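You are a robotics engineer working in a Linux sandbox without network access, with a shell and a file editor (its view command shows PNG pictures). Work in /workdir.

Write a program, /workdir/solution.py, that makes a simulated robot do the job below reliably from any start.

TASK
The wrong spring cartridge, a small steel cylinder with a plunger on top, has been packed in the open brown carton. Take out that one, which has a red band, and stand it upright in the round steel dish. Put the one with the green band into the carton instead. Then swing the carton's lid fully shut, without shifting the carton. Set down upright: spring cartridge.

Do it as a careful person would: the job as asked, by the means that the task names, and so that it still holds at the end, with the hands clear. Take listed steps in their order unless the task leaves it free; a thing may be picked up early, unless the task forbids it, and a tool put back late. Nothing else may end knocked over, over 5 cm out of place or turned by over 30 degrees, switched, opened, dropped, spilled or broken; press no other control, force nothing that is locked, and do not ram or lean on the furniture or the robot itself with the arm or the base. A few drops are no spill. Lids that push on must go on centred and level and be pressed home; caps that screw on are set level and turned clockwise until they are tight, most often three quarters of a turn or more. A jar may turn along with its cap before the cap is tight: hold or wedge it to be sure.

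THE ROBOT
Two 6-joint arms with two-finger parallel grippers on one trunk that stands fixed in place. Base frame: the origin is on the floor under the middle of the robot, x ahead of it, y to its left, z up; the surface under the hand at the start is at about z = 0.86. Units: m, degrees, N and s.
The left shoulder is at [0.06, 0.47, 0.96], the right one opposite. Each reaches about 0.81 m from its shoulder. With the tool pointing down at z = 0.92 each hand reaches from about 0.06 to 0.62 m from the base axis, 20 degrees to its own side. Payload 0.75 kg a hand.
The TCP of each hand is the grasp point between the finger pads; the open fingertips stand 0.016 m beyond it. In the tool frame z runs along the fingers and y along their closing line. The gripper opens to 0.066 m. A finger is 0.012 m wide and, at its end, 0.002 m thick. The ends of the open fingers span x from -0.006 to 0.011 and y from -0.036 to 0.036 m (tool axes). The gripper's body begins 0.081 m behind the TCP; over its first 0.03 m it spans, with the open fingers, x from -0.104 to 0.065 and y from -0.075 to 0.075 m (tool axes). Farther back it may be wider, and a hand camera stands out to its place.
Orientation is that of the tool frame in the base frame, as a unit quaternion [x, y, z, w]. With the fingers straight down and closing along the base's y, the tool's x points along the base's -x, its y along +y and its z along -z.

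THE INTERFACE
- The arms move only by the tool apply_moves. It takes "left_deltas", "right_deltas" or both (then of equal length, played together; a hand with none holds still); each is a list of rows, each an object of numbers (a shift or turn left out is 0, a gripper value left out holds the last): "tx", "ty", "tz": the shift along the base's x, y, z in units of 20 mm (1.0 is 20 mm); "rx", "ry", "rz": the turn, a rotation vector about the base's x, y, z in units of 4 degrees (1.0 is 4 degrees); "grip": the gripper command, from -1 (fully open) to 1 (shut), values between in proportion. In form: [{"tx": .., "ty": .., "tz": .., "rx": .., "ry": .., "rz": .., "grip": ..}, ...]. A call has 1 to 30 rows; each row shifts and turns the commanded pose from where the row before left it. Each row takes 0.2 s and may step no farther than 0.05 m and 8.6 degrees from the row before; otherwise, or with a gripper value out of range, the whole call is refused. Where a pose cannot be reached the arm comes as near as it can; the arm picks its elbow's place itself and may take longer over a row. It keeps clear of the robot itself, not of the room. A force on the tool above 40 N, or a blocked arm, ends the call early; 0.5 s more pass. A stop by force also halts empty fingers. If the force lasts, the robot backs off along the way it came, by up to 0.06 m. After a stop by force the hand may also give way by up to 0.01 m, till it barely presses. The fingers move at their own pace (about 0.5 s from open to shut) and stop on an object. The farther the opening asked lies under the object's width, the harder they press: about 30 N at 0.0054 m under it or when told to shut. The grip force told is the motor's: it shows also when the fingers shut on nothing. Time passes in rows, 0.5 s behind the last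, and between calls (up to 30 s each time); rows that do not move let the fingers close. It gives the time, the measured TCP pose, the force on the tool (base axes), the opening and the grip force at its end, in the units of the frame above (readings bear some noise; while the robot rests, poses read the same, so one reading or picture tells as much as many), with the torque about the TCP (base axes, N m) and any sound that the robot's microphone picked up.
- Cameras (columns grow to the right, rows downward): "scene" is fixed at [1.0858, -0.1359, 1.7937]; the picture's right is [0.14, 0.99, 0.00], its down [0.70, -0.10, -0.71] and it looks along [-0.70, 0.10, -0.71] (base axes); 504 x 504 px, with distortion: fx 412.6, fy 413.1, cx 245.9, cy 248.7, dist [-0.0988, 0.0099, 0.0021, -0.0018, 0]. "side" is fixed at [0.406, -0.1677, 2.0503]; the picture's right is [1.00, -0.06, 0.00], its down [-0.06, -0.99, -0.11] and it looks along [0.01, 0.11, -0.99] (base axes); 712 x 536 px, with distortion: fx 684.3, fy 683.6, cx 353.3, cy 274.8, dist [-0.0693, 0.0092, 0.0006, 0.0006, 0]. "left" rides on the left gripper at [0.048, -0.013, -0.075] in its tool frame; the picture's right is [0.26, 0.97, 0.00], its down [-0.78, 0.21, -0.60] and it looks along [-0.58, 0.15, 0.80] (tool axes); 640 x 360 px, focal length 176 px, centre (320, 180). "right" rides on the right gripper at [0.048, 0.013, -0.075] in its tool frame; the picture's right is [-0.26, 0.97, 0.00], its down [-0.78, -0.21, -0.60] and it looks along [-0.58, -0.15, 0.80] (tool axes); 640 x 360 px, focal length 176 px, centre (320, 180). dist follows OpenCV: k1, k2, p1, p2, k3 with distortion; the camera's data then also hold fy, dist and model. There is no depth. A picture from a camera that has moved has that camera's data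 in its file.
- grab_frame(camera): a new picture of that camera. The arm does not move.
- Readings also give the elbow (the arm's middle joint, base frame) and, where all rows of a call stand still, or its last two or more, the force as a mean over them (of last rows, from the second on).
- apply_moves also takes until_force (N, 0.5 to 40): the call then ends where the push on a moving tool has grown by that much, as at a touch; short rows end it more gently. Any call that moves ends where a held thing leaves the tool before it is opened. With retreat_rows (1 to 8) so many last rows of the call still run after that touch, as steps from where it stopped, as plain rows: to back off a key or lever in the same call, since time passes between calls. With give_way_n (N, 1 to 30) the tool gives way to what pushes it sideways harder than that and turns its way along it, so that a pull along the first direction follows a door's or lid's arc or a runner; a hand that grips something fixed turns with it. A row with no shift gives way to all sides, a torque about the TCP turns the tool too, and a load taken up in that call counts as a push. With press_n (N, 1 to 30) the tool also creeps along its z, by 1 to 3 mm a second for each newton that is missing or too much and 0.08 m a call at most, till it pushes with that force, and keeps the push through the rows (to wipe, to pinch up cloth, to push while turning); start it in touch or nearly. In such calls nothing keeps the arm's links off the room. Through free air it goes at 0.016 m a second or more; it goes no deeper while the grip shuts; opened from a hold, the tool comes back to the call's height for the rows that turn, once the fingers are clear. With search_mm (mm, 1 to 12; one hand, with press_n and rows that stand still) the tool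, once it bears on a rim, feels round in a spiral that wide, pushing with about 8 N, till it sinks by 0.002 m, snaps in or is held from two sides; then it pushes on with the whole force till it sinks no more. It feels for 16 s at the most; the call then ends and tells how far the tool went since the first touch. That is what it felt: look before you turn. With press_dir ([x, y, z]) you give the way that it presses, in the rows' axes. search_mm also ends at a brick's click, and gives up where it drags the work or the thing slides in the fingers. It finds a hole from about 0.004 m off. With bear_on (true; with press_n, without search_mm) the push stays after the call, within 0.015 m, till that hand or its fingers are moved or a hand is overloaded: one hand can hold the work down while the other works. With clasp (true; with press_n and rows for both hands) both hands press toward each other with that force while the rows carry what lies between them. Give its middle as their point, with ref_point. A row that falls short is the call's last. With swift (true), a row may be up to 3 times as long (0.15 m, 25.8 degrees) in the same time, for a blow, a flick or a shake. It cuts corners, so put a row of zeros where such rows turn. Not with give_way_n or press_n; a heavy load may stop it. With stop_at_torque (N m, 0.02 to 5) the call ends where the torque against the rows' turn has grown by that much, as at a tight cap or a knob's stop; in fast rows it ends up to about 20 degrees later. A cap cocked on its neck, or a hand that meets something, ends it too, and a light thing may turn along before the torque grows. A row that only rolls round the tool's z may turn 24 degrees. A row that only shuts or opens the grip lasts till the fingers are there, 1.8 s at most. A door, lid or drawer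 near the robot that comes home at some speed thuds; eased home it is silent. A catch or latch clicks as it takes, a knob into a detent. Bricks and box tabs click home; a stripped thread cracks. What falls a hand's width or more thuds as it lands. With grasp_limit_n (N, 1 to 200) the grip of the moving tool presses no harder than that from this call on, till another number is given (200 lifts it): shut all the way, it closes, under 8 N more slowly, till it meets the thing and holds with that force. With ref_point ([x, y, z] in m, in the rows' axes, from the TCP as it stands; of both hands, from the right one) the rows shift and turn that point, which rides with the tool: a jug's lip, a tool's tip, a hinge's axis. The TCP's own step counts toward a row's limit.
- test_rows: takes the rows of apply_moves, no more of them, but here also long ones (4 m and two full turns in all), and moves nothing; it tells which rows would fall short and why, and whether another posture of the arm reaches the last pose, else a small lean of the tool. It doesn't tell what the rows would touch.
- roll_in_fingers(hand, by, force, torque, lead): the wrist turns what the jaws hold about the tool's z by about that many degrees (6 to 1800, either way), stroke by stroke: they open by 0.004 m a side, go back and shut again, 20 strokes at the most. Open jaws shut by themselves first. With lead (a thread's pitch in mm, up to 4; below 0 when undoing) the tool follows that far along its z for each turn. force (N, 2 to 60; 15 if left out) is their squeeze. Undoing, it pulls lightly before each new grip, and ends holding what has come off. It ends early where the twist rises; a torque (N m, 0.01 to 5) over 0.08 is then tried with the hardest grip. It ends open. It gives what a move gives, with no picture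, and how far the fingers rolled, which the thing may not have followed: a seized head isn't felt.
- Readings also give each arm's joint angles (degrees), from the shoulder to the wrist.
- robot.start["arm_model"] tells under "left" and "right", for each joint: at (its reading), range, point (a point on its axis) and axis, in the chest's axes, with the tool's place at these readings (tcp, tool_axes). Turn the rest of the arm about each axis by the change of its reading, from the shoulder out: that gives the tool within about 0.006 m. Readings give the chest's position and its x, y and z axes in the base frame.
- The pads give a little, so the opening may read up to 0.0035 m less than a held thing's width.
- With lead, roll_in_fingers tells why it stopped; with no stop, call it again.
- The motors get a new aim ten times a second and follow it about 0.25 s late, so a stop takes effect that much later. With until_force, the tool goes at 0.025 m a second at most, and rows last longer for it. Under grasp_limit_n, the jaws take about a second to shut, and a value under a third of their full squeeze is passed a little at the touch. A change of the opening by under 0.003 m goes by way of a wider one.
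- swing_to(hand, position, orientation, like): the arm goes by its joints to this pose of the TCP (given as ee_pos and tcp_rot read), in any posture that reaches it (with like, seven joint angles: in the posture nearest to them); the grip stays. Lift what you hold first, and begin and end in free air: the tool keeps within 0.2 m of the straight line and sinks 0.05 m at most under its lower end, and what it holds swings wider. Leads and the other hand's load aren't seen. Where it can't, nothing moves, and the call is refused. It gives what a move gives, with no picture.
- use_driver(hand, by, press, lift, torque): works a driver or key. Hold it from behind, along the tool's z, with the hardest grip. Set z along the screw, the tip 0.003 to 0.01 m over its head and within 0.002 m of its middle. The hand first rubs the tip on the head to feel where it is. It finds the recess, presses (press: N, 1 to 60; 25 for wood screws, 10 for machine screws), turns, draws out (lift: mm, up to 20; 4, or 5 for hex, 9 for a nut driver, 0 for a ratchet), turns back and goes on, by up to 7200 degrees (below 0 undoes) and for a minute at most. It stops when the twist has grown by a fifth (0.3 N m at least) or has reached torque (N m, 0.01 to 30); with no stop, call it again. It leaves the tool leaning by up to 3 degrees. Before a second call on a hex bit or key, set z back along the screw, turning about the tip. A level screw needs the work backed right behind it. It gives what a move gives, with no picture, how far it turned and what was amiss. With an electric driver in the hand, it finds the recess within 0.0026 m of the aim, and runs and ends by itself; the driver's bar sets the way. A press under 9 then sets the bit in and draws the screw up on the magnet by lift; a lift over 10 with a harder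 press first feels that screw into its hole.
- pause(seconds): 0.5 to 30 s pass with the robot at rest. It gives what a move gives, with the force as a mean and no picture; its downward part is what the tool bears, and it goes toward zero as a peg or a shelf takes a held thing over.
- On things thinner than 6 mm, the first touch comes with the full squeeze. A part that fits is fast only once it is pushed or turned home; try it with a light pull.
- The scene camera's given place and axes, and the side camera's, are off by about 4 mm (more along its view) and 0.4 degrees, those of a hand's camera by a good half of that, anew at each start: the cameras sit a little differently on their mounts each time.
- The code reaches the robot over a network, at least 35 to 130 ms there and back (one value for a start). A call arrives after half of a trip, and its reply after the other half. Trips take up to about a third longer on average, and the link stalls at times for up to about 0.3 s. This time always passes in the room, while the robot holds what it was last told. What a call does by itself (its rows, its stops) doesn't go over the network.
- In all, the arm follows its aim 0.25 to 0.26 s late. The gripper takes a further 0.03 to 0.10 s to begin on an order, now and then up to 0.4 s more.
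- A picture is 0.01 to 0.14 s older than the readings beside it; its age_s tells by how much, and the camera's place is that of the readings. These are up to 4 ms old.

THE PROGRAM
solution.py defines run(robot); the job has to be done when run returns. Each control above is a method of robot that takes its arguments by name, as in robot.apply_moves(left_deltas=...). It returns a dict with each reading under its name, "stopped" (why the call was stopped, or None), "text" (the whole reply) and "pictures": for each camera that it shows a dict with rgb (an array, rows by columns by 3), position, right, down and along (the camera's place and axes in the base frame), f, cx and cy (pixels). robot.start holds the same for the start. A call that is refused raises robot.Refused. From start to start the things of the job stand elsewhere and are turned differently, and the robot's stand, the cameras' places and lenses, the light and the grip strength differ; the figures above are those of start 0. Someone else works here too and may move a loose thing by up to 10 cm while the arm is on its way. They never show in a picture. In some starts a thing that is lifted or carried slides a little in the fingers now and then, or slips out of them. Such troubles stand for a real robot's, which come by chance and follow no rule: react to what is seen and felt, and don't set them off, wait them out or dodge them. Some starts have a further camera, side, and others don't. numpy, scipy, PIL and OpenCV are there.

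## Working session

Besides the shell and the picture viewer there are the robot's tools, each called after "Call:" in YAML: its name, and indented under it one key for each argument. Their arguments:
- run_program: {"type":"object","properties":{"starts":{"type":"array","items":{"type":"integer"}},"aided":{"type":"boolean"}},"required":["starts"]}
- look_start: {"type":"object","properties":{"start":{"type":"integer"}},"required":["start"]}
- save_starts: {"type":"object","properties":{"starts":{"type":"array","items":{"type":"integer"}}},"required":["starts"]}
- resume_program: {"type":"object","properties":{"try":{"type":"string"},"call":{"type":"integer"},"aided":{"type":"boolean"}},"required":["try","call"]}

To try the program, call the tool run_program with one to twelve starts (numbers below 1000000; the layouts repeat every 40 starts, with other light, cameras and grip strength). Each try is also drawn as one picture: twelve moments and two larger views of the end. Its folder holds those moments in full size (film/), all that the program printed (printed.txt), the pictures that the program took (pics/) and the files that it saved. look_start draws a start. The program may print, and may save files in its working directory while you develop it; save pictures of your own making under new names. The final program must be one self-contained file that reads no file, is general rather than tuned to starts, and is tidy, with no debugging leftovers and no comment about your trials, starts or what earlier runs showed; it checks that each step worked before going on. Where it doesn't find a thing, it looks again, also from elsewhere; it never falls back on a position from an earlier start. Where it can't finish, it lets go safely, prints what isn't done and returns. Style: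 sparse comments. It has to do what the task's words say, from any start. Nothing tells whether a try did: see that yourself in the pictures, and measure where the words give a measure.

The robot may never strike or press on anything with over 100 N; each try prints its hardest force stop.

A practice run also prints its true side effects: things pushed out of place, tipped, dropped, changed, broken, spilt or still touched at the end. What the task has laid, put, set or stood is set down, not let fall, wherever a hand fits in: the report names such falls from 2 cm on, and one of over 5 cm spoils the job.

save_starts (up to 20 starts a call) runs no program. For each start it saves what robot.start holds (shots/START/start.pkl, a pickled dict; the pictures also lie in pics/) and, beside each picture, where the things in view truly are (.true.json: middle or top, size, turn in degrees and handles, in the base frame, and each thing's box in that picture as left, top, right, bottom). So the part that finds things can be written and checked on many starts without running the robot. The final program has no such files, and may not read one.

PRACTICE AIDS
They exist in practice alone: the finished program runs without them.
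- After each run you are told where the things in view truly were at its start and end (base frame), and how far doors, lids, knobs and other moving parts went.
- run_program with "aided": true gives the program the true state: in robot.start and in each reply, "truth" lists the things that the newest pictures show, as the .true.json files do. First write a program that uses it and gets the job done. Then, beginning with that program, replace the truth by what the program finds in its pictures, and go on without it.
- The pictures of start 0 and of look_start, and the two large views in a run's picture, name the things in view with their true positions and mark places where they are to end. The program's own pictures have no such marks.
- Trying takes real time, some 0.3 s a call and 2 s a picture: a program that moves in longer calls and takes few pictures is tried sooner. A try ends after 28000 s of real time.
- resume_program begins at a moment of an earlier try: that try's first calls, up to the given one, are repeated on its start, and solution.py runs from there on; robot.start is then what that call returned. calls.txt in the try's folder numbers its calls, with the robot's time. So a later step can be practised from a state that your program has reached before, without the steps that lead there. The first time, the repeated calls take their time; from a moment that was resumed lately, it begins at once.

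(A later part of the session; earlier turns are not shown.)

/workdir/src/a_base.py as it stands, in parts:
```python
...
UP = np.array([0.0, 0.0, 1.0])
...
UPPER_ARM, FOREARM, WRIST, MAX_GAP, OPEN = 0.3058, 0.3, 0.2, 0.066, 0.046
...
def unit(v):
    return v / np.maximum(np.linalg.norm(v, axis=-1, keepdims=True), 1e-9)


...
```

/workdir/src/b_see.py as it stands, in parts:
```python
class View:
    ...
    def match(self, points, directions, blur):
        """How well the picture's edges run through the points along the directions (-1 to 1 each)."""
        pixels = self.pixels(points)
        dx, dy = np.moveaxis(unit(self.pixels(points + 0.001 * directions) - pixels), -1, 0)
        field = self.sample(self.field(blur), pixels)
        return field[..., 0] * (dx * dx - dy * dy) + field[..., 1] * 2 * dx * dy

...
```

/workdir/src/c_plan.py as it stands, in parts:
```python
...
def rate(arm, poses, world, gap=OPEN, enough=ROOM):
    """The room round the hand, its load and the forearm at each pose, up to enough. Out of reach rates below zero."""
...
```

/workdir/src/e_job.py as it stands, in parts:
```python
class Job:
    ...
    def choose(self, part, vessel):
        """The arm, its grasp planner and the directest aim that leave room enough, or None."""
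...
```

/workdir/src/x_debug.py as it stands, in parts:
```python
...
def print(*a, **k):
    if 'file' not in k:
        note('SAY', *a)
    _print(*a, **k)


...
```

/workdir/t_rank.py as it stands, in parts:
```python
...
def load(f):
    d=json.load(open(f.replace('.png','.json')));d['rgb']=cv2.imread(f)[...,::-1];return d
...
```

View /workdir/runs/043_start645/film.png

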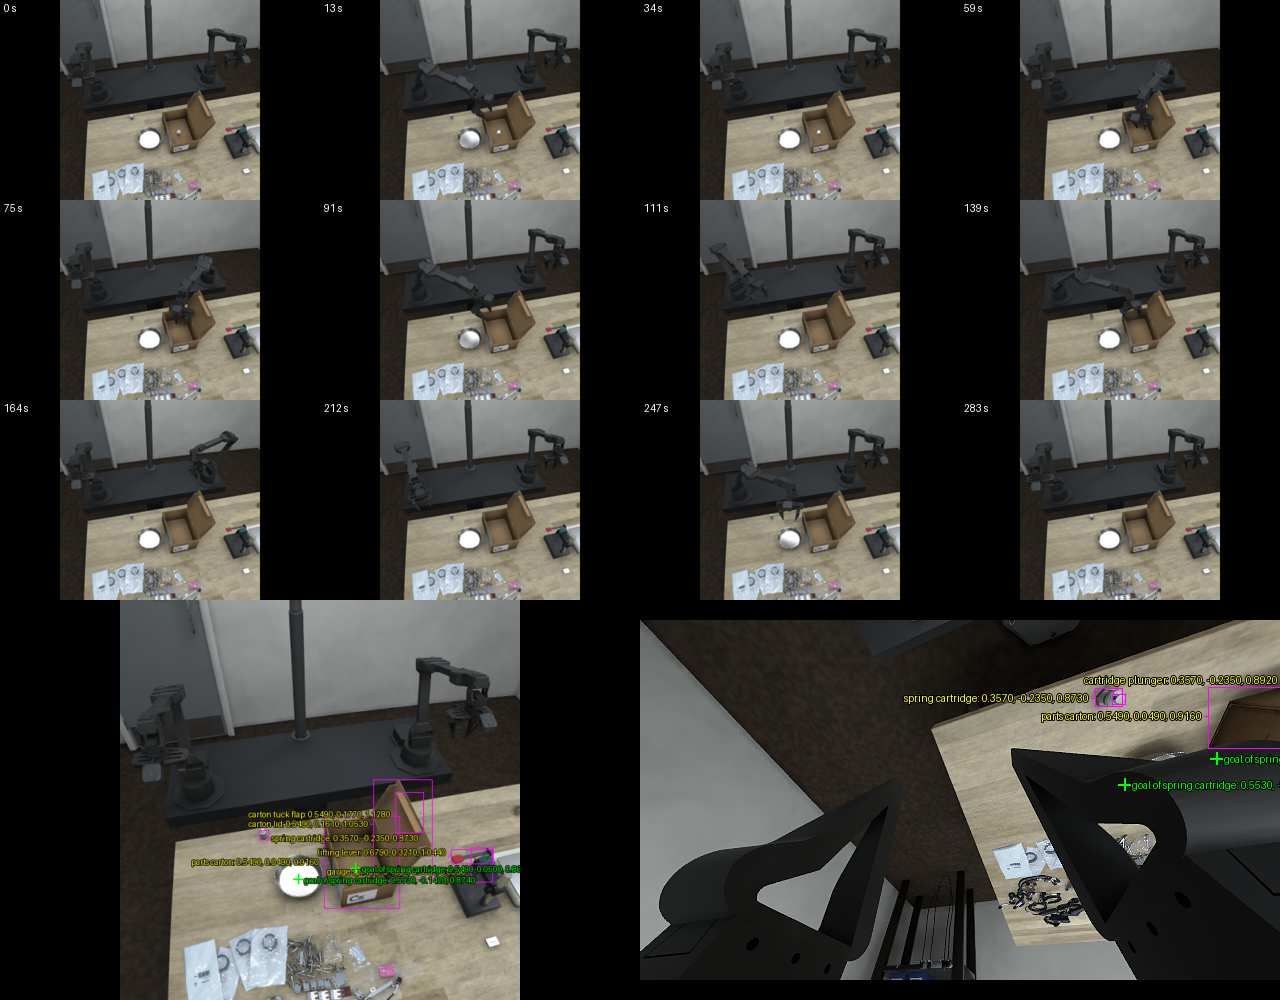

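View /workdir/runs/043_start647/film.png

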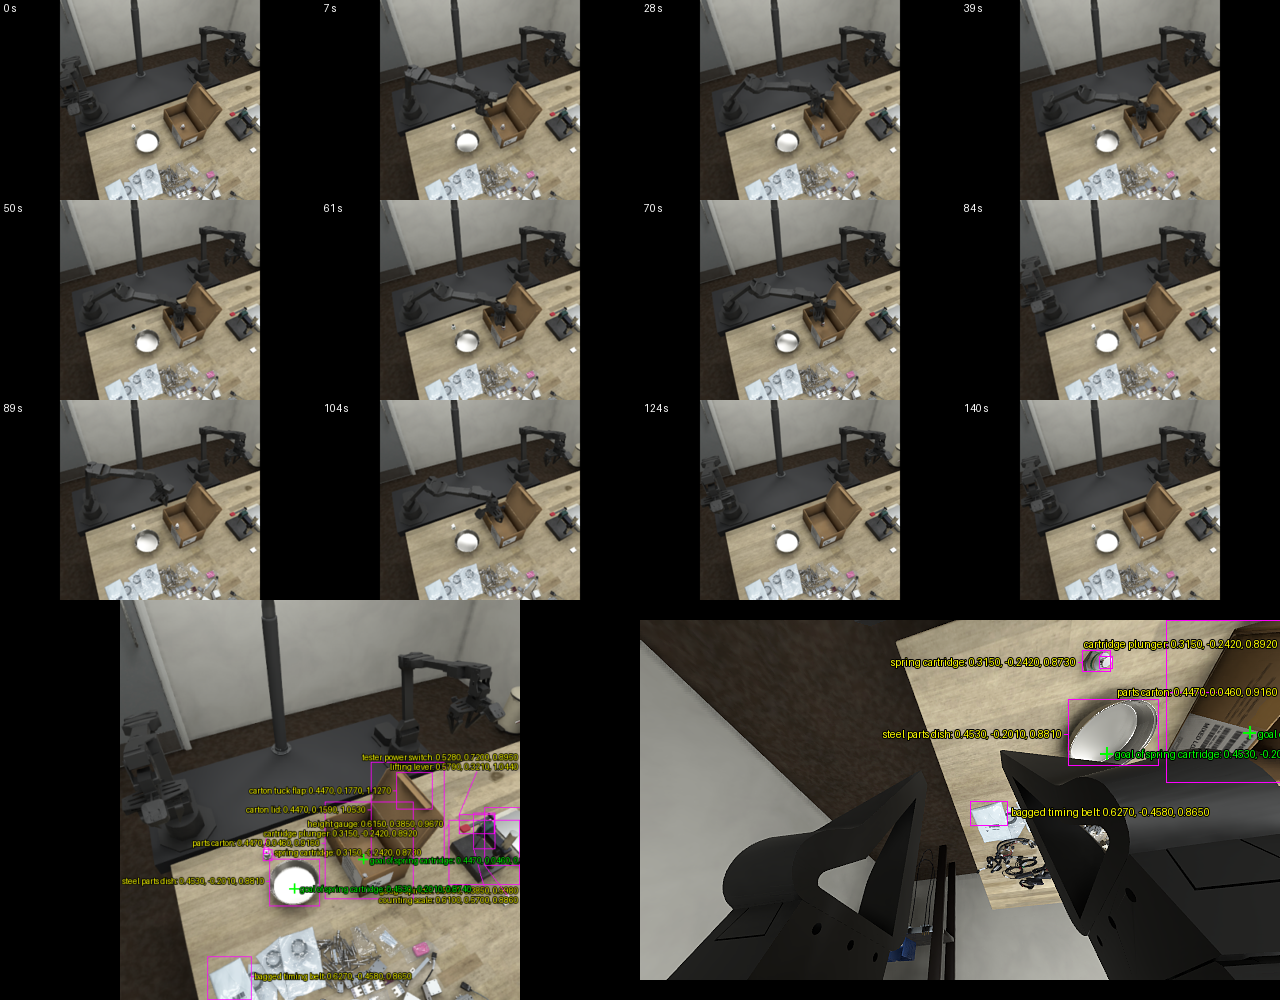

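View /workdir/runs/043_start644/film.png

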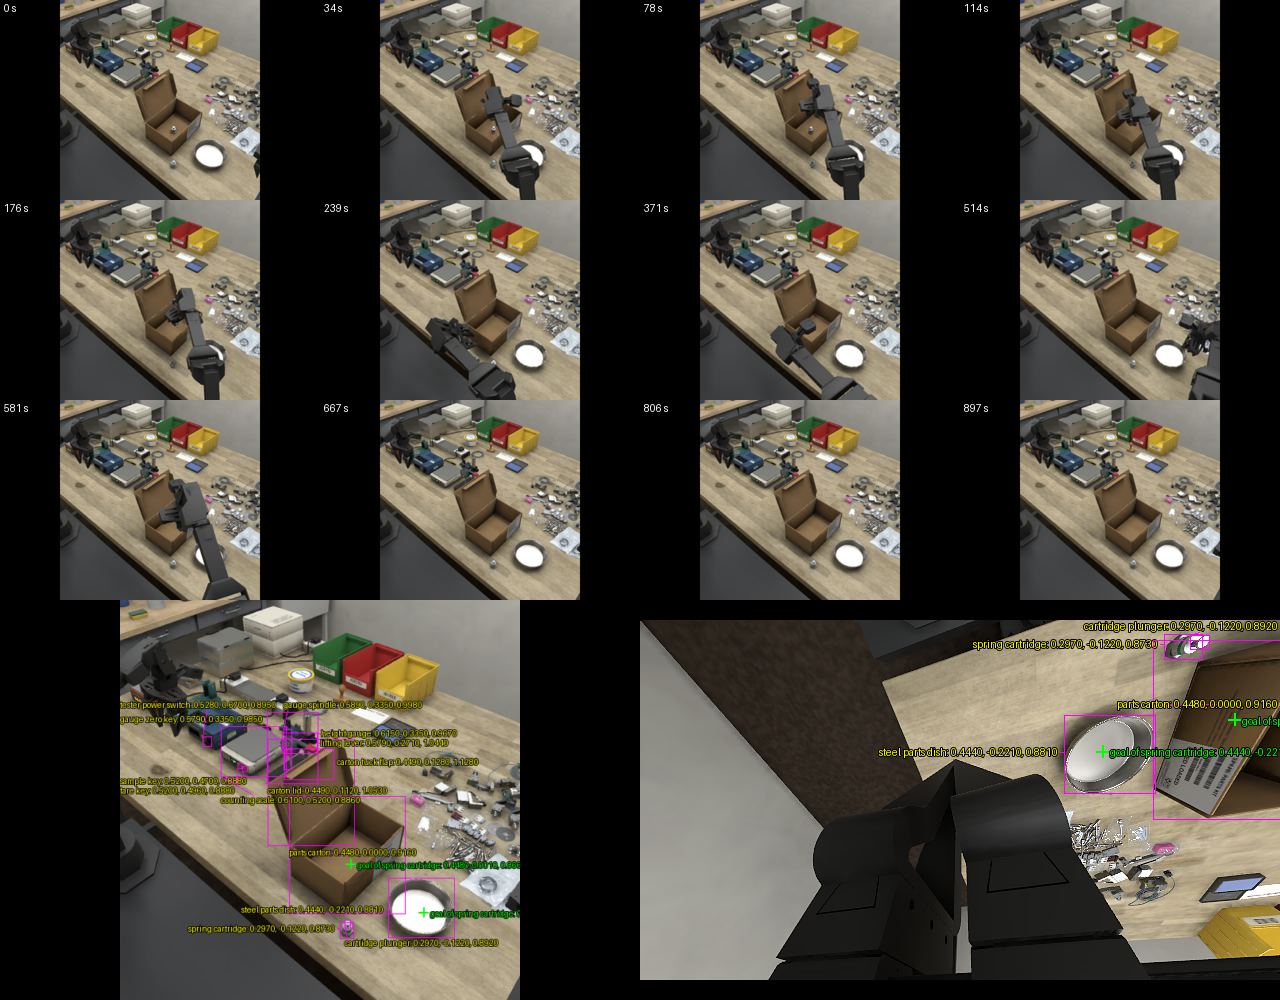

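```bash
cd /workdir && nproc && cat t_map3.py t_corner.py common.py ed.py | head -150; python - <<'E'
import glob,json,collections
c=collections.Counter()
for f in sorted(glob.glob('/workdir/shots/*/pics/*scene.true.json')):
    s=int(f.split('/')[3])
    if s>=40: continue
    for t in json.load(open(f)) if isinstance(json.load(open(f)),list) else json.load(open(f))['things']:
        if t['name']=='parts carton': c[tuple(round(x,2) for x in t['centre'][:2])]+=1
print(sorted(c.items()))
E
```

```text
2
from t_rank import *
C=dict(cases());ims=[]
for s in map(int,sys.argv[1:]):
    d=C[s];th=TH[s%40]
    w=SimpleNamespace(carton=np.r_[th['parts carton'][:2],0,110],dish=th['dish'][:2])
    for c in('scene','side'):
        v=View(load(f'{d}/pics/000_{c}.png'))
        m=bench_grid(w,0.004)+STANDING*UP
        sc=in_batches(lambda r:blob_scores(v,r),m,10000)
        near=np.linalg.norm(m[:,:2]-th['green'][:2],axis=1)<0.02
        print(s,c,'green %.2f'%sc[near].max(),'other strip %.2f'%sc[(m[:,0]<w.carton[0]-HX-0.02)&(np.linalg.norm(m[:,:2]-th['green'][:2],axis=1)>0.04)].max())
        M=as_map(m,sc);im=cv2.applyColorMap(np.uint8(np.clip(M/0.25,0,1)*255),cv2.COLORMAP_JET)
        rgb=as_map(m,sc)[...,None]*0+(v.sample(v.rgb,v.pixels(m[:,None]))[:,0]*255).reshape(M.shape+(3,))[...,::-1]
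        ims+=[cv2.resize(np.uint8(rgb),None,fx=2,fy=2),cv2.resize(im,None,fx=2,fy=2)]
tile(ims,4)
import sys,glob,numpy as np
from types import SimpleNamespace as N
out=[]
for d in ('old/src_v31','src'):
    g={};exec(''.join(open(f).read() for f in sorted(glob.glob(d+'/[a-e]*.py'))),g);out.append(g)
def lid_d(g,arm,pose,c):
    cloud=g['hand_points'](arm.hand,0.046)@g['tool_axes'](pose[3:]).T+pose[:3]
    x,y,z=g['carton_frame'](cloud,c).T;y=y-0.0825;z=z-0.112;co,s=np.cos(np.radians(c[3])),np.sin(np.radians(c[3]))
    al,inw=z*s-y*co,-z*co-y*s
    return inw[(al>-0.005)&(abs(x)<0.12)].min()
for c in ((0.448,-0.05),(0.5,0.05)):
  for off in ((0,0),(-.08,-.06),(-.08,.055),(.08,-.055),(.08,.055),(0,-.06),(0,.06)):
    o=[]
    for g in out:
        j=object.__new__(g['Job']);j.carton=np.array([*c,0,110.]);j.dish=np.array([.457,c[1]-.26]);j.parts={};j.shunned=[];j.colour='red';j.last_aim=None
        j.bare=[np.array([x,c[1]+y,.86]) for x,y in((.3,-.15),(.28,0),(.33,-.4))]
        j.right,j.left=[N(hand=h,shift=np.zeros(3),twist=np.eye(3),load=None,strained=False,pose=np.zeros(6)) for h in('right','left')]
        part=N(middle=np.array([c[0]+off[0],c[1]+off[1],.879]),axis=g['UP'],upright=True)
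        r=j.choose(part,'dish')
        if r is None: o.append('none');continue
        s,p=r[1]()
        o.append(f"{r[0].hand[0]} {r[2]} h{r[1].args[2]} {1000*s:.0f} {p[3:].round()} lid {1000*lid_d(g,r[0],p,j.carton):.0f}")
    print(c,off,' || '.join(o))
import glob,pickle,json,types,time,sys,os
exec(''.join(open(f).read() for f in sorted(glob.glob('/workdir/src/[a-e]*.py'))))
np.set_printoptions(precision=2,suppress=True,linewidth=170)
def shot(s):
    st=pickle.load(open(f'shots/{s}/start.pkl','rb'));th={}
    for c in st['pictures']:
        for x in json.load(open(f'shots/{s}/pics/000_{c}.true.json'))['things']:
            n=x['name']
            if n=='spring cartridge': n='red' if x['centre'][2]>0.875 else 'green'
            th[n]=np.array(x.get('centre',x.get('top')))
    return st,th
def hview(l,h='right'):
    p,R,g=l['arm'];return View(l['pictures'][h],types.SimpleNamespace(position=p,axes=R,gap=g))
def draw(v,pts,scale=2,crop=None,gamma=0.8):
    im=(v.rgb**gamma*255*(0.6+0.4*v.free[...,None])).astype(np.uint8)[...,::-1]
    o=np.zeros(2)
    if crop is not None:
        c,r=crop;o=np.array(c).round().astype(int)-r
        im=cv2.copyMakeBorder(im,400,400,400,400,0)[o[1]+400:o[1]+400+2*r,o[0]+400:o[0]+400+2*r]
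    im=cv2.resize(im,None,fx=scale,fy=scale,interpolation=cv2.INTER_CUBIC)
    for P,col in zip(pts,((0,255,255),(255,0,255),(0,255,0))):
        for p in v.pixels(np.reshape(P,(-1,3))):
            if np.abs(p).max()<5000: cv2.circle(im,tuple(((p-o+0.5)*scale-0.5).round().astype(int).tolist()),1,col,-1)
    return im
def tile(ims,cols,out='v/a.png'):
    h=max(i.shape[0] for i in ims);w=max(i.shape[1] for i in ims)
    M=np.zeros(((len(ims)+cols-1)//cols*h,cols*w,3),np.uint8)
    for k,i in enumerate(ims): M[k//cols*h:k//cols*h+i.shape[0],k%cols*w:k%cols*w+i.shape[1]]=i
    cv2.imwrite(out,M)
def sub(f,a,b,n=1):
    f='/workdir/src/'+f
    s=open(f).read();assert a in s,(f,a);open(f,'w').write(s.replace(a,b) if n==0 else s.replace(a,b,n))
def swap(f,a,b,new):
    f='/workdir/src/'+f
    s=open(f).read();i=s.index(a);j=s.index(b,i+1) if b else len(s);open(f,'w').write(s[:i]+new+s[j:])
[((0.45, -0.1), 3), ((0.45, -0.05), 20), ((0.45, 0.0), 3), ((0.45, 0.05), 2), ((0.5, -0.1), 4), ((0.5, -0.05), 5), ((0.5, 0.0), 2), ((0.55, 0.05), 1)]
```

```bash
cd /workdir && cat src/b_see.py src/b2_things.py src/b3_cart.py
```

```text
class View:
    """A picture with its camera. Given the arm that carries the camera, the fingers are left out."""

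    def __init__(self, picture, arm=None):
        self.rgb = np.asarray(picture['rgb'])[..., :3].astype(np.float32) / 255
        self.position = np.array(picture['position'], float)
        self.axes = np.array([picture['right'], picture['down'], picture['along']], float)
        self.focal = np.array([picture['f'], picture.get('fy') or picture['f']])
        self.centre = np.array([picture['cx'], picture['cy']])
        self.dist = picture.get('dist')
        self.free = np.ones(self.rgb.shape[:2], np.float32)
        self.redness, self.fields = self.tones(0.5)[..., 1].copy(), {}
        if arm is not None:
            self.tcp = arm.position - arm.shift
            self.move(arm.shift, arm.twist)
            self.position += arm.axes @ arm.mount
            for piece in finger_pieces(arm.gap):
                outline = self.pixels(piece @ arm.axes.T + arm.position)
                cv2.fillConvexPoly(self.free, cv2.convexHull(outline.round().astype(np.int32)), 0)
            self.free = cv2.erode(self.free, np.ones((9, 9)))

    def move(self, shift, twist):
        """Shift the camera, and turn it about the TCP."""
        self.position = self.tcp + shift + twist @ (self.position - self.tcp)
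        self.tcp, self.axes = self.tcp + shift, self.axes @ twist.T

    def pixels(self, points):
        local = ((points - self.position).reshape(-1, 3) @ self.axes.T).reshape(np.shape(points))
        flat = local[..., :2] / np.maximum(local[..., 2:], 1e-3)
        if self.dist is not None:
            k1, k2, p1, p2, k3 = self.dist
            x, y = flat[..., 0], flat[..., 1]
            r2 = np.minimum(x * x + y * y, 2)
            gain = 1 + r2 * (k1 + r2 * (k2 + r2 * k3))
            flat = np.stack([x * gain + 2 * p1 * x * y + p2 * (r2 + 2 * x * x),
                             y * gain + 2 * p2 * x * y + p1 * (r2 + 2 * y * y)], -1)
        return flat * self.focal + self.centre

    def sample(self, image, pixels):
        flat = np.clip(pixels, -50, 5000).astype(np.float32).reshape(-1, pixels.shape[-2], 2)
        values = np.concatenate([cv2.remap(image, flat[i:i + 30000], None, cv2.INTER_LINEAR)
                                 for i in range(0, len(flat), 30000)])
        return values.reshape(pixels.shape[:-1] + image.shape[2:])

    def tones(self, blur=0.6):
        """Log brightness, red against green, and yellow against blue."""
        r, g, b = cv2.split(np.log(cv2.GaussianBlur(self.rgb, (0, 0), blur) + 0.12))
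        return cv2.merge([(r + g + b) / 3, r - g, (r + g) / 2 - b])

    def field(self, blur):
        """Edge strength, saturating toward 1, as a vector at twice the edge's angle."""
        if blur not in self.fields:
            tones = self.tones() * np.float32([1, 2.5, 2])
            gx, gy = (cv2.Scharr(tones, cv2.CV_32F, *order, scale=1 / 32) for order in ((1, 0), (0, 1)))
            xx, yy, xy = (gx * gx).sum(-1), (gy * gy).sum(-1), (gx * gy).sum(-1)
            size = np.sqrt(xx + yy) + 1e-6
            scale = cv2.erode(self.free, np.ones((5, 5))) / (size * (size + 0.06))
            field = cv2.merge([(yy - xx) * scale, -2 * xy * scale])
            self.fields[blur] = cv2.GaussianBlur(field, (0, 0), blur) * (1 + blur / 2) if blur else field
        return self.fields[blur]

    def match(self, points, directions, blur):
        """How well the picture's edges run through the points along the directions (-1 to 1 each)."""
        pixels = self.pixels(points)
        dx, dy = np.moveaxis(unit(self.pixels(points + 0.001 * directions) - pixels), -1, 0)
        field = self.sample(self.field(blur), pixels)
        return field[..., 0] * (dx * dx - dy * dy) + field[..., 1] * 2 * dx * dy

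    def sees(self, points):
        return self.sample(self.free, self.pixels(points).reshape(1, -1, 2)).reshape(np.shape(points)[:-1]) > 0.99


def finger_pieces(gap):
    """Corners of convex pieces that cover the fingers in the hand camera's picture (tool frame)."""
    rings = ((-75, -2, 18, 26), (-53, -14, 27, 25), (-47, -12, 27, 25), (-33, -9, 18, 20), (15, -3, 9, 2))
    return [np.array([(x, side * (gap * 500 + y), z) for z, low, high, thick in pair
                      for x in (low, high) for y in (0.5, thick + 1)]) / 1000
            for side in (-1, 1) for pair in zip(rings, rings[1:])]


def climb(score, start, spread, rounds=10, count=160):
    """Maximise score (of a batch of parameter rows) by sampling round the best rows, again and again."""
    random = np.random.default_rng(0)
    mean = best = np.array(start, float)
    shape = np.diag(np.array(spread, float))
    for _ in range(rounds):
        trials = mean + random.standard_normal((count, len(shape))) @ shape
        trials[0] = best
        scores = score(trials)
        elite = trials[np.argsort(-scores)[:count // 8]]
        shape = (elite - mean) / np.sqrt(len(elite))
        best, mean = elite[0], elite.mean(0)
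    return best, float(scores.max())


def line_points(corners, spacing):
    """Points and directions along a chain of corners."""
    points, directions = [], []
    for a, b in zip(np.array(corners[:-1], float), np.array(corners[1:], float)):
        count = max(2, round(np.linalg.norm(b - a) / spacing))
        points.append(a + np.outer((np.arange(count) + 0.5) / count, b - a))
        directions.append(np.tile(unit(b - a), (count, 1)))
    return np.vstack(points), np.vstack(directions)


def ring_points(radius, height, count):
    angles = np.arange(count) * 2 * np.pi / count
    cos, sin = np.cos(angles), np.sin(angles)
    return np.c_[radius * cos, radius * sin, np.full(count, height)], np.c_[-sin, cos, 0 * cos]


def joined(parts):
    return tuple(np.vstack(column) for column in zip(*parts))


def lid_point(x, along, angle, out=0.0):
    """A point on the lid, in the carton's frame."""
    cos, sin = np.cos(np.radians(angle)), np.sin(np.radians(angle))
    return np.stack(np.broadcast_arrays(x, HY - along * cos + out * sin, HIGH + along * sin + out * cos), -1)


def hidden_by_carton(points, eye, lid):
    """Which points (carton frame) the walls or the lid hide from the eye."""
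    x, y, z = HX - CARD / 2, HY - CARD / 2, HIGH - 0.001
    faces = [((-x, s * y, -CARD), (2 * x, 0, 0), (0, 0, z + CARD)) for s in (-1, 1)]
    faces += [((s * x, -y, -CARD), (0, 2 * y, 0), (0, 0, z + CARD)) for s in (-1, 1)]
    hinge = lid_point(-x, 0, lid, 0.001)
    faces.append((hinge, (2 * x, 0, 0), lid_point(-x, LID - CARD, lid, 0.001) - hinge))
    rays = eye - points
    hidden = np.zeros(rays.shape[:-1], bool)
    for corner, a, b in np.array(faces, float):
        normal = np.cross(a, b)
        share = (corner - points) @ normal / (rays @ normal + 1e-12)
        hit = points + share[..., None] * rays - corner
        within = np.maximum(abs(hit @ a / (a @ a) - 0.5), abs(hit @ b / (b @ b) - 0.5)) < 0.5
        hidden |= (share > 0) & (share < 1) & within
    return hidden


def box_edges(spacing):
    """The box's rims, corners and floor edges. Tabs line the front corners, and the end walls stand a little higher."""
    x, y, z, tab = HX - CARD, HY - CARD, HIGH + CARD, HY - 2 * CARD
    half = [[(0, -HY, 0), (HX, -HY, 0), (HX, HY, 0), (0, HY, 0)],
            [(HX, -HY, 0), (HX, -HY, z), (HX, HY, z), (HX, HY, 0)],
            [(tab, -tab, CARD), (x, -tab, CARD), (x, y, CARD), (0, y, CARD)],
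            [(x, -HY, z), (x, HY, z)], [(x, y, CARD), (x, y, HIGH)], [(0, y, HIGH), (x, y, HIGH)],
            [(0, -HY, HIGH), (x, -HY, HIGH)], [(0, -y, CARD), (tab, -y, CARD)]]
    return joined(line_points(np.array(chain) * (side, 1, 1), spacing) for chain in half for side in (-1, 1))


def lid_edges(angle, spacing):
    corners = ((-HX, 0), (-HX, LID), (HX, LID), (HX, 0))
    return line_points([lid_point(x, along, angle, CARD) for x, along in corners], spacing)


def carton_frame(points, carton):
    return (points - (carton[0], carton[1], TABLE)) @ turn('z', carton[2])


def in_sight(view, edges, carton):
    keep = ~hidden_by_carton(edges[0], carton_frame(view.position, carton), carton[3])
    return edges[0][keep], edges[1][keep]


def on_table(edges, rows):
    """The edges set on the table at each row's x, y and yaw."""
    axes = turn('z', rows[:, 2:3]).reshape(-1, 3, 3).transpose(0, 2, 1)
    return edges[0] @ axes + np.c_[rows[:, :2], np.full(len(rows), TABLE)][:, None], edges[1] @ axes


def peaks(rows, scores, count, apart):
    """Indices of the best rows that lie apart from each other."""
    found, scores = [], scores.copy()
    for _ in range(count):
        found.append(int(np.argmax(scores)))
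        scores[np.linalg.norm(rows[:, :2] - rows[found[-1], :2], axis=1) < apart] = -np.inf
    return found


def in_batches(score, rows, size=2000):
    return np.concatenate([score(rows[i:i + size]) for i in range(0, len(rows), size)])


def carton_edges(view, carton):
    """The edges of the carton and its lid that show in the view (base frame)."""
    edges = in_sight(view, joined([box_edges(0.006), lid_edges(carton[3], 0.006)]), carton)
    return [column[0] for column in on_table(edges, np.array([carton]))]


def open_lid(views, carton):
    """How well an open lid fits on this carton at best, and its angle."""
    def fit(angle):
        edges = on_table(lid_edges(angle, 0.01), np.array([carton[:3]]))
        return np.mean([view.match(*edges, 1.5).mean() for view in views])

    return max((fit(angle), angle) for angle in range(20, 176, 2))


def find_carton(views):
    """How well an open carton fits at best, and its (x, y, yaw, lid angle)."""
    def scorer(guess, spacing, blur, with_lid, used):
        edges = joined([box_edges(spacing)] + [lid_edges(guess[3], spacing)] * with_lid)
        shown = [(view, in_sight(view, edges, guess)) for view in used]
        return lambda rows: np.mean([view.match(*on_table(e, rows), blur).mean(1) for view, e in shown], 0)

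    rows = grid(np.arange(0.25, 0.7, 0.01), np.arange(-0.35, 0.3, 0.01), np.arange(-30, 31, 6))
    scores = in_batches(scorer((*rows.mean(0), 110), 0.04, 2.5, False, views), rows)
    fits = []
    for i in peaks(rows, scores, 4, 0.025):
        row, _ = climb(scorer((*rows[i], 110), 0.02, 1.5, False, views), rows[i], (0.006, 0.006, 3), 5, 80)
        lid = open_lid(views, row)[1]
        each = [climb(scorer((*row, lid), 0.01, 0.7, True, [view]), row, (0.004, 0.004, 1), 5, 64) for view in views]
        fits.append((np.mean([fit for _, fit in each]), np.r_[np.mean([row for row, _ in each], 0), lid]))
    return max(fits, key=first)


def dish_edges(count):
    return joined([ring_points(DISH_RADIUS, DISH_HIGH, count), ring_points(DISH_INNER, DISH_FLOOR, count * 2 // 3)])


def find_dish(views):
    """How well the dish fits at best, and its (x, y)."""
    edges = dish_edges(36)

    def scorer(blur, used):
        def score(rows):
            points = edges[0] + np.c_[rows, np.full(len(rows), TABLE)][:, None]
            return np.mean([view.match(points, edges[1], blur).mean(1) for view in used], 0)
        return score

    rows = grid(np.arange(0.15, 0.7, 0.006), np.arange(-0.7, 0.3, 0.006))
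    fits = []
    for i in peaks(rows, in_batches(scorer(2, views), rows), 4, 0.02):
        each = [climb(scorer(0.7, [view]), rows[i], (0.005, 0.005), 5, 64) for view in views]
        weights = np.maximum([fit for _, fit in each], 0.01) ** 2
        fits.append((np.mean([fit for _, fit in each]), np.average([row for row, _ in each], 0, weights)))
    return max(fits, key=first)


def fit_mount(view, position, axes, gap):
    """How far a hand camera sits off its given place (tool frame), by the outline of the open fingertips."""
    half = 500 * gap + 1.3
    chains = ([(-7.9, half, -14), (-2.6, half, 18.6), (5.9, half, 18.6)],
              [(5.9, half + 4.6, 18.6), (14.8, half + 12.9, -14)])
    points, directions = joined(line_points(np.array(chain) * (1, side, 1) / 1000, 0.002)
                                for chain in chains for side in (-1, 1))

    def score(blur, rows):
        edges = view.match((points - rows[:, None]) @ axes.T + position, directions @ axes.T, blur)
        return edges.mean(1) - 0.002 * ((rows / 0.002) ** 2).sum(1)

    offset = np.zeros(3)
    for blur, spread in ((2, 0.0025), (0.7, 0.0008)):
        offset, fit = climb(partial(score, blur), offset, [spread] * 3)
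    return offset * (fit > 0.5)


def fit_hand(view, edges, spread):
    """The shift and turn of the hand about its TCP that lay the edges on the picture, and how well they fit."""
    pivot = view.position - view.tcp

    def scorer(guess, blur):
        def unmoved(rows):
            back = Rotation.from_rotvec(rows[:, 3:], degrees=True).as_matrix()
            return (edges[0] - view.position - rows[:, None, :3]) @ back + view.position, edges[1] @ back

        count = max(view.sees(unmoved(guess[None])[0]).sum(), 30)
        return lambda rows: (view.match(*unmoved(rows), blur).sum(1) / count
                             - 0.002 * ((rows / spread) ** 2).sum(1))

    spread = np.array(spread)
    row = np.zeros(6)
    for blur, share, count in ((5, 1, 400), (2, 0.35, 160), (0.7, 0.12, 120)):
        row, fit = climb(scorer(row, blur), row, share * spread, 10, count)
    spun = Rotation.from_rotvec(row[3:], degrees=True).as_matrix()
    return row[:3] + pivot - spun @ pivot, spun, fit


def across(axis):
    """Two unit vectors square to the axis and to each other."""
    side = unit(np.cross(axis, (0.31, 0.95, 0.02)))
    return side, np.cross(axis, side)


def blob_scores(view, middles):
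    """How much each place looks like a small steel thing alone on wood or card, or at the bench's near edge."""
    tones, warm = view.tones(0.8), np.float32([0, 0.5, 1])
    one, other = across(unit(middles - view.position))

    def disc(radius, count):
        offsets = ring_points(radius, 0, count)[0]
        return middles[:, None] + offsets[:, :1] * one[:, None] + offsets[:, 1:2] * other[:, None]

    def at(points, image=tones):
        return view.sample(image, view.pixels(points))

    def against(around):
        ground = np.median(around, 1, keepdims=True)
        cooler = np.quantile(around @ warm, 0.25, axis=1) - (inside @ warm).mean(1)
        stands_out = np.minimum(np.abs(inside - ground)[..., 0], 0.4).mean(1)
        return cooler + 0.3 * stands_out - 0.6 * np.quantile(np.abs(around - ground)[..., 0], 0.65, axis=1)

    def unlike(a, b):
        return np.abs((a - b) @ warm) + 0.3 * np.minimum(np.abs(a - b)[..., 0], 0.6)

    inner, outer = disc(0.007, 6), disc(0.026, 12)
    inside, left, right = (at(inner + (0, y, 0)) for y in (0, 0.026, -0.026))
    # At the edge it has wood on one side only, and shows as a break in the edge's line.
    inland = ring_points(0.035, -STANDING, 12)[0][np.arange(-2, 3)]
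    breaks = (np.minimum(unlike(inside, left), unlike(inside, right)) - unlike(left, right)).mean(1)
    at_edge = np.minimum(against(at(middles[:, None] + inland)), breaks)
    seen = at(inner, view.free).min(1) * (at(outer, view.free).mean(1) > 0.6)
    return seen * np.maximum(against(at(outer)), at_edge)


def hidden_from(view, points, carton):
    return hidden_by_carton(carton_frame(points, carton), carton_frame(view.position, carton), carton[3])


def bench_grid(world, step):
    """Points over the stretch of bench before and beside the carton."""
    return grid(np.arange(0.17, 0.62, step), np.arange(-0.62, world.carton[1] + 0.15, step), [TABLE])


def as_map(points, values):
    return values.reshape(len(np.unique(points[:, 0])), -1)


def likely_spots(views, world, near=None):
    """Middles of what may be cartridges on the bench or in the carton, likeliest first."""
    if near is None:
        middles = bench_grid(world, 0.004) + STANDING * UP
    else:
        middles = grid(*[centre + np.arange(-0.14, 0.14, 0.003) for centre in near[:2]], [TABLE + STANDING])
    total = np.zeros(len(middles))
    for view in views:
        scores = in_batches(lambda rows: blob_scores(view, rows), middles, 10000)
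        scores = as_map(middles, np.float32(np.maximum(scores, 0) * ~hidden_from(view, middles, world.carton)))
        slack = cv2.dilate(scores, np.ones((5, 5))) if len(views) > 1 else scores
        total += (0.7 * slack + 0.3 * scores).ravel() / len(views)
    x, y, _ = np.abs(carton_frame(middles, world.carton)).T
    total[np.abs(np.maximum(x - HX, y - HY)) < 0.008] = 0
    total[np.linalg.norm(middles[:, :2] - world.dish, axis=1) < DISH_RADIUS] = 0
    return [middles[i] for i in peaks(middles, total, 4, 0.03) if total[i] > 0.06]


def bare_spots(views, world):
    """Places on the bench with nothing but wood round them, the barest first."""
    points = bench_grid(world, 0.005)
    from_dish = np.linalg.norm(points[:, :2] - world.dish, axis=1) - DISH_RADIUS
    bare = np.zeros(len(points), bool)
    for view in views:
        tones = view.sample(view.tones(), view.pixels(points[:, None]))[:, 0]
        seen = ~hidden_from(view, points, world.carton) & (from_dish > 0)
        wood = np.median(tones[seen & (from_dish < 0.06)], 0)
        bare |= seen & (np.abs(tones - wood) < (0.4, 0.07, 0.11)).all(1)
    bare &= (np.abs(carton_frame(points, world.carton))[:, :2] > (HX, HY)).any(1)
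    room = 0.005 * cv2.distanceTransform(np.pad(as_map(points, np.uint8(bare)), 1), cv2.DIST_L2, 5)[1:-1, 1:-1].ravel()
    return [points[i] for i in peaks(points, room, 24, 0.045) if room[i] > min(0.04, 0.8 * room.max())]


def cartridge_edges(eye):
    """The edges of a cartridge that an eye at this place (in its own frame) sees."""
    (foot, bottom, foot_top), (_, _, top), _, (head, _, head_top) = SHAPE
    corners = ring_points(foot / np.cos(np.pi / 6), 0, 6)[0]
    side = unit(np.cross(UP, eye))
    points, directions = joined(
        [ring_points(head, head_top, 18)] + [ring_points(BODY, z, 28) for z in (top, *BAND)]
        + [line_points(np.vstack([corners, corners[:1]]) + z * UP, 0.003) for z in (bottom, foot_top)]
        + [line_points([corner + bottom * UP, corner + foot_top * UP], 0.003) for corner in corners]
        + [line_points([s * r * side + z * UP for z in ends], 0.002) for r, *ends in SHAPE[1:3] for s in (-1, 1)])
    toward = unit(eye - points)
    rays = points[:, None] + np.arange(0.002, 0.05, 0.001)[:, None] * toward[:, None]
    radius, height = np.hypot(rays[..., 0], rays[..., 1]), rays[..., 2]
    hidden = np.any([(radius < r - 3e-4) & (height > low) & (height < high) for r, low, high in SHAPE], (0, 2))
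    keep = ~hidden & (np.abs((toward * directions).sum(1)) < 0.8)
    return points[keep], directions[keep]


def band_arcs(eye):
    """Arcs below, on and above the band that face an eye at this place (in the cartridge's frame)."""
    angles = np.arctan2(eye[1], eye[0]) + np.radians(np.arange(-48, 49, 16))
    return np.array([(BODY * np.cos(a), BODY * np.sin(a), z) for z in (-0.006, np.mean(BAND), 0.012) for a in angles])


def band_redness(view, arcs):
    """How much redder (or, below zero, greener) the band is than the steel on both sides, for each set of arcs."""
    below, band, above = view.sample(view.redness, view.pixels(arcs)).reshape(len(arcs), 3, -1).mean(2).T
    return np.median([band - below, band - above, 0 * band], 0)


def fit_cartridge(view, middle, axes, within, depth=0.006):
    """Middle, axis, fit and band redness of the cartridge near this place whose axis is near one of those given."""
    sight = unit(middle - view.position)
    shifts = np.array([*across(sight), sight])

    def pose(base, rows):
        """Middles, and frames with the axes as rows, for shifts, tilts and a spin."""
        leaning = Rotation.from_rotvec(rows[:, 3:5] @ base[:2], degrees=True).as_matrix()
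        frames = leaning @ base.T @ turn('z', rows[:, 5:]).reshape(-1, 3, 3)
        return (middle + rows[:, :3] @ shifts)[:, None], frames.transpose(0, 2, 1)

    def scorer(base, guess, blur):
        ((centre,),), (frame,) = pose(base, guess[None])
        eye = frame @ (view.position - centre)
        (points, directions), arcs = cartridge_edges(eye), band_arcs(eye)
        count = max(view.sees(points @ frame + centre).sum(), 0.7 * len(points))

        def score(rows):
            centres, frames = pose(base, rows)
            edges = view.match(points @ frames + centres, directions @ frames, blur).sum(1) / count
            band = 0.15 * np.tanh(np.abs(band_redness(view, arcs @ frames + centres)) / 0.2)
            return edges + band - 0.004 * ((rows[:, 2:5] / (depth, 5, 5)) ** 2).sum(1)
        return score

    pixel = np.linalg.norm(middle - view.position) / view.focal[0]
    steps = np.arange(-within, within + 1e-6, 1.3 * pixel)
    rows = grid(steps, steps, [0], [0], [0], [0])
    starts = []
    for axis in axes:
        base = np.array([*across(axis), axis])
        scores = in_batches(scorer(base, np.zeros(6), 1.0), rows)
        starts += [(scores[i], base, rows[i]) for i in peaks(rows, scores, 3, 0.004)]
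    fits = []
    for (_, base, row), spin in itertools.product(starts[:1] + sorted(starts[1:], key=first)[-3:], (-20, 0, 20)):
        row = row + (0, 0, 0, 0, 0, spin)
        row, fit = climb(scorer(base, row, 0.8), row, (pixel, pixel, depth * 0.7, 3.5, 3.5, 7), 7, 96)
        fits.append((fit, base, row))
    _, base, row = max(fits, key=first)
    row, fit = climb(scorer(base, row, 0), row, (pixel / 2, pixel / 2, 0.002, 2, 2, 4), 10, 128)
    ((centre,),), (frame,) = pose(base, row[None])
    arcs = band_arcs(frame @ (view.position - centre)) @ frame + centre
    return centre, frame[2], fit, band_redness(view, arcs[None])[0]
```

```bash
cd /workdir && cat > t_disp.py <<'E'
import glob,re,ast,numpy as np
seen={}
for f in sorted(glob.glob('runs/*/moves.txt')):
    s=int(f.split('start')[1].split('/')[0]);prev=None;first=None;ev=None
    for l in open(f):
        if "{'parts'" not in l: continue
        T=ast.literal_eval(l[l.index("{'parts'"):]);
        m=re.match(r'(\d+) ([\d.]+) (\w+) \d+ \[([^\]]*)\] ([\d.]+)',l)
        if not m or 'carton' not in T: continue
        gap=float(m[5]);tcp=np.array(m[4].split(),float)
        if gap<0.03: break
        c=np.array(T['carton'][:2]);P=[np.array(p[0]) for p in T['parts']]
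        red=[p for p in P if (abs(p[:2]-c)<(119,83)).all()]
        if not red: continue
        off=red[0][:2]-c
        if np.linalg.norm(off)>15:
            if ev is None: ev=(tcp[2],)
            seen[s]=(c.tolist(),off.tolist(),int(np.linalg.norm(off)),ev[0])
    seen.setdefault(s,None)
print(len(seen),sum(v is not None for v in seen.values()))
for s,v in seen.items():
    if v: print(s,v)
E
python t_disp.py; grep -c "out of sight\|not where" runs/03[5-7]*/printed.txt runs/04[013]*/printed.txt | grep -v ":0" | wc -l; grep -c "slipped\|left the tool" runs/03[5-7]*/printed.txt runs/04[013]*/printed.txt | grep -v ":0"
```

```text
82 15
10 ([500, -101], [-89, 0], 89, np.float64(964.0))
12 ([450, -50], [-60, -15], 61, np.float64(931.0))
3 ([500, -50], [-81, 30], 86, np.float64(943.0))
22 ([448, -50], [-58, -28], 64, np.float64(948.0))
7 ([450, 50], [69, -24], 73, np.float64(953.0))
18 ([450, 0], [-86, 32], 91, np.float64(955.0))
51 ([500, -100], [79, 14], 80, np.float64(953.0))
74 ([450, -50], [-49, 43], 65, np.float64(938.0))
87 ([450, 50], [-77, 28], 81, np.float64(943.0))
89 ([500, 0], [20, -52], 55, np.float64(1028.0))
112 ([500, -50], [-3, 59], 59, np.float64(937.0))
116 ([501, -51], [28, -48], 55, np.float64(948.0))
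139 ([497, -1], [-49, -34], 59, np.float64(948.0))
620 ([450, -50], [66, -26], 70, np.float64(931.0))
639 ([450, -100], [50, -53], 72, np.float64(933.0))
21
runs/035_start600/printed.txt:2
runs/035_start606/printed.txt:2
runs/035_start608/printed.txt:2
runs/036_start612/printed.txt:2
runs/041_start665/printed.txt:2
runs/043_start642/printed.txt:2
runs/043_start644/printed.txt:4
runs/043_start647/printed.txt:2
```

```bash
cd /workdir && cat > t_cov.py <<'E'
from common import *
from multiprocessing import Pool
N=SimpleNamespace
CARTONS={(0.45,-0.1):3,(0.45,-0.05):20,(0.45,0):3,(0.45,0.05):2,(0.5,-0.1):4,(0.5,-0.05):5,(0.5,0):2,(0.55,0.05):1}
OFFS=[(.09,.03),(.065,.055),(.02,.058),(-.02,.058),(-.065,.055),(-.09,.03),(-.09,-.03),(-.065,-.055),(-.02,-.058),(.02,-.058),(.065,-.055),(.09,-.03),(.07,0),(-.07,0)]
def job(c,lid=110.):
    j=object.__new__(Job);j.carton=np.array([*c,0,lid]);j.dish=np.array([c[0]-.01,c[1]-.25]);j.parts={};j.shunned=[];j.colour='red';j.last_aim=None
    j.bare=[np.array([c[0]+x,c[1]+y,.86]) for x,y in((-.15,-.15),(-.17,0),(-.12,-.4))]
    j.right,j.left=[N(hand=h,shift=np.zeros(3),twist=np.eye(3),load=None,strained=False,pose=np.zeros(6),gap=OPEN) for h in('right','left')]
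    return j
def one(a):
    c,off=a;j=job(c)
    part=N(middle=np.array([c[0]+off[0],c[1]+off[1],.879]),axis=UP,upright=True)
    r=j.choose(part,'dish')
    if r is None: return '   --    '
    s,p=r[1]()
    return f"{r[0].hand[0]}{r[2][0]}{'h' if r[1].args[2] else 'b'}{1000*s:3.0f}/{1000*rate(r[0],p[None],j)[0]:<2.0f}"
if __name__=='__main__':
    t=time.time()
    print(' '*12,*['%4d,%-4d'%(1000*x,1000*y) for x,y in OFFS])
    with Pool(2) as P:
        for c in CARTONS: print('%-12s'%(c,),*['%-9s'%x for x in P.map(one,[(c,o) for o in OFFS])],flush=True)
    print(time.time()-t)
E
OMP_NUM_THREADS=1 python t_cov.py
```

```text
               90,30     65,55     20,58    -20,58    -65,55    -90,30    -90,-30   -65,-55   -20,-58    20,-58    65,-55    90,-30    70,0     -70,0   
(0.45, -0.1) rsb -2/5  rdh  3/10 rdb  7/14 rdb  7/13 rdh  3/9  rdh  2/5  rdb -2/6  rdb -1/10 rdb 12/14 rdb 11/13 rdb  1/16 rdh  8/13 rdb  8/15 rdb  5/10
(0.45, -0.05) rdh  3/5  rdh  4/9  rdb  6/14 rdb  7/14 rdh  3/8  rdh  2/5  rdb -2/6  rdb -1/8  rdb 10/14 rdb  6/13 rdb  0/15 rdh  2/7  rdb  6/13 rdb  4/10
(0.45, 0)    rdh  3/5  rdh  3/9  rdb  6/14 rdb  6/14 rdh  3/6  rsb -3/4  rdh  3/5  rdh  4/8  rdb  1/5  rdb -4/12 rdb-13/5  rdh-10/4  rdb  5/12 rdb -0/5 
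(0.45, 0.05) rsb -5/5  rdh  2/7  rdb -1/14 rdb  5/13 rsb -1/8  lsh -6/4  lsh -3/5  lsh -3/4  lsh -5/4  lsh-13/5     --        --     rdh -2/12 lsh  3/6 
(0.5, -0.1)  rdh  3/6  rdh  4/7  rdb  5/14 rdb  6/14 rdh  3/10 rsb -3/5  rdh  6/11 rdh  5/9  rdb 10/13 rdb  7/13 rdb  0/16 rdh  1/4  rdb  8/16 rdb  4/6 
(0.5, -0.05) rsb -1/5  rdh  3/7  rdb  6/14 rdb  6/14 rdh  3/9  rdh -1/6  rdh  5/8  rdh  5/8  rdb  4/8  rdb -2/5  rdb -9/7  rsb -7/5  rdb  4/12 rdh  9/9 
(0.5, 0)     rsb -3/6  rdh  2/9  rdb  0/13 rdb  5/14 rsb  0/6  rdh -3/5  rdh -4/3  rdh -3/3  rdh-10/2  rdb-21/4     --        --     rdh  2/18 rdh  1/5 
(0.55, 0.05)    --        --        --     rdh-21/2     --        --     lsh-11/3  lsh-24/4  lsh-21/1  lsb-28/1     --        --     lsb -6/4  lsh -6/4 
105.85468244552612
```

```bash
cd /workdir && cat > t_cov2.py <<'E'
from t_cov import *
def cases(n,seed=0):
    R=np.random.default_rng(seed);out=[]
    while len(out)<n:
        c=list(CARTONS)[R.choice(8,p=np.array(list(CARTONS.values()))/40)]
        off=R.uniform(-1,1,2)*(0.104,0.068);a=R.uniform(0,2*np.pi);ax=unit(np.array([np.cos(a),np.sin(a),-.09]))
        if (np.abs(off+0.024*ax[:2])<(0.112,0.075)).all() and (np.abs(off-0.016*ax[:2])<(0.11,0.072)).all(): out.append((c,off,ax))
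    return out
def one(a):
    c,off,ax=a;j=job(c)
    part=N(middle=np.array([c[0]+off[0],c[1]+off[1],.875]),axis=ax,upright=False)
    r=j.choose(part,'dish')
    head=f"{c} {(off*1000).round().astype(int)} {np.degrees(np.arctan2(ax[1],ax[0])):.0f}"
    if r is None: return head+'   --    '
    s,p=r[1]()
    return head+f" {r[0].hand[0]} {r[2]} {1000*s:3.0f}/{1000*rate(r[0],p[None],j)[0]:<2.0f} {p[3:].round()}"
if __name__=='__main__':
    t=time.time()
    with Pool(2) as P:
        for l in P.imap(one,cases(50)): print(l)
    print(time.time()-t)
E
OMP_NUM_THREADS=1 python t_cov2.py; cat runs/043_start644/calls.txt | wc -l; ls runs/043_start644/pics | grep -c png
```

```text
(0.45, 0) [-48 -62] 6   --    
(0.5, -0.05) [86 15] -97 r lay -16/4  [ 63.  32. -15.]
(0.5, -0.05) [-97  31] 63   --    
(0.5, -0.05) [  9 -27] 152 r lay   2/8  [-48.  36.  11.]
(0.45, -0.1) [-78  23] -127 r lay -11/1  [-110.    4.  -18.]
(0.45, 0) [-24  68] -7   --    
(0.45, 0.05) [31 26] 140   --    
(0.45, -0.05) [46  3] 112 r lay   8/12 [-59.   7.  12.]
(0.45, -0.05) [-37  13] 122 r lay   5/8  [124.  15.  -3.]
(0.45, -0.05) [ 81 -37] -136 r lay -16/-0 [ 51.   8. -18.]
(0.45, -0.05) [69 39] 86 r lay  -4/5  [ 82.  42. -16.]
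(0.5, -0.05) [-92 -22] 54   --    
(0.45, -0.05) [ 62 -37] 19 r lay -15/-1 [ 33.   8. -18.]
(0.45, -0.05) [-63 -56] -151 r lay -19/-1 [ 38. -22. -16.]
(0.45, -0.05) [ 36 -41] -21 r lay  -2/4  [-11.  44. -17.]
(0.45, -0.05) [-82  18] -26 r lay   1/8  [135.  28.  10.]
(0.45, -0.05) [95  0] 153 r lay  -3/3  [149. -22. -14.]
(0.5, -0.1) [-1  4] -77 r lay   4/9  [-71.   5.  13.]
(0.45, -0.05) [49 29] -24 r lay  -5/4  [145.   5. -16.]
(0.45, -0.05) [48 58] -12   --    
(0.45, -0.1) [76 65] -15   --    
(0.45, -0.05) [98 53] -64   --    
(0.45, -0.05) [-56  41] -28 r lay   1/9  [143.  28. -12.]
(0.45, -0.05) [ 8 -8] -25 r lay   3/10 [-44.  20.  11.]
(0.45, -0.1) [48 16] 10 r lay  -7/4  [32. 21. -1.]
(0.5, 0) [-90  46] 24   --    
(0.45, -0.05) [-14  63] -158   --    
(0.45, -0.05) [-44  12] -161 r lay  -1/6  [36.  6.  6.]
(0.5, -0.05) [ 13 -29] 149 r lay   4/11 [-51.  35.  11.]
(0.45, -0.05) [20 47] 52 r lay   7/11 [59. 35. -0.]
(0.45, -0.05) [ 32 -31] -107 r lay  12/18 [-97.   9.   8.]
(0.5, 0) [-78  50] 21   --    
(0.45, -0.05) [-15  -2] -8 r lay  -3/3  [-1. 15. -0.]
(0.5, -0.1) [-40 -31] -49 r lay   8/10 [-46.  13. -12.]
(0.5, -0.05) [  2 -21] -2 r lay  -4/3  [  0.  35. -13.]
(0.45, -0.05) [-66  52] -68 r stand   2/9  [101.  45.  15.]
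(0.5, -0.05) [-53 -49] -119 r lay -12/3  [-93.   8. -10.]
(0.5, -0.1) [-69 -14] -32 r lay   4/7  [-37.  -3. -14.]
(0.45, -0.05) [ 16 -42] -171 r lay -10/1  [ 17.   4. -18.]
(0.45, -0.05) [-65  23] 70 r lay  -4/3  [-115.    4.  -17.]
(0.45, 0) [21 63] 26   --    
(0.45, -0.05) [ 51 -44] 140 r stand  -1/6  [-41.  45.   1.]
(0.45, -0.1) [ 47 -56] 142 r lay  -8/3  [140. -44.   1.]
(0.5, -0.05) [-6 56] -84 r stand   4/13 [90. 44. -1.]
(0.5, -0.05) [-78 -58] 25   --    
(0.5, -0.05) [28  0] 59 r lay   9/11 [ 62.  17. -10.]
(0.45, 0.05) [-38  29] 166 l lay  -8/1  [-22.  -0.  18.]
(0.45, -0.05) [ 60 -55] -152   --    
(0.45, -0.05) [64 -2] -4 r lay  -1/4  [-1. 48. -1.]
(0.5, -0.05) [21 21] -31 r lay   2/5  [145.   0. -17.]
32.40312337875366
535
121
```

```bash
cd /workdir && cat > mh.py <<'E'
import sys,glob,cv2,numpy as np
d=glob.glob(f'/workdir/runs/{sys.argv[1]}')[0];a,b=map(int,sys.argv[2:4]);ims=[]
for f in sorted(glob.glob(d+'/pics/*.png')):
    n=int(f.split('/')[-1].split('_')[0])
    if a<=n<=b and f.endswith(('right.png','left.png')):
        im=cv2.imread(f)[20:220,220:420];im=((im/255)**0.7*255).astype(np.uint8)
        cv2.putText(im,f.split('/')[-1][:5],(3,15),0,0.5,(0,0,255),2);ims.append(im)
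while len(ims)%8: ims.append(0*ims[0])
cv2.imwrite('/workdir/v/a.png',np.vstack([np.hstack(ims[i:i+8]) for i in range(0,len(ims),8)]))
E
python mh.py 043_start644 1 330
```

```text
(no output)
```

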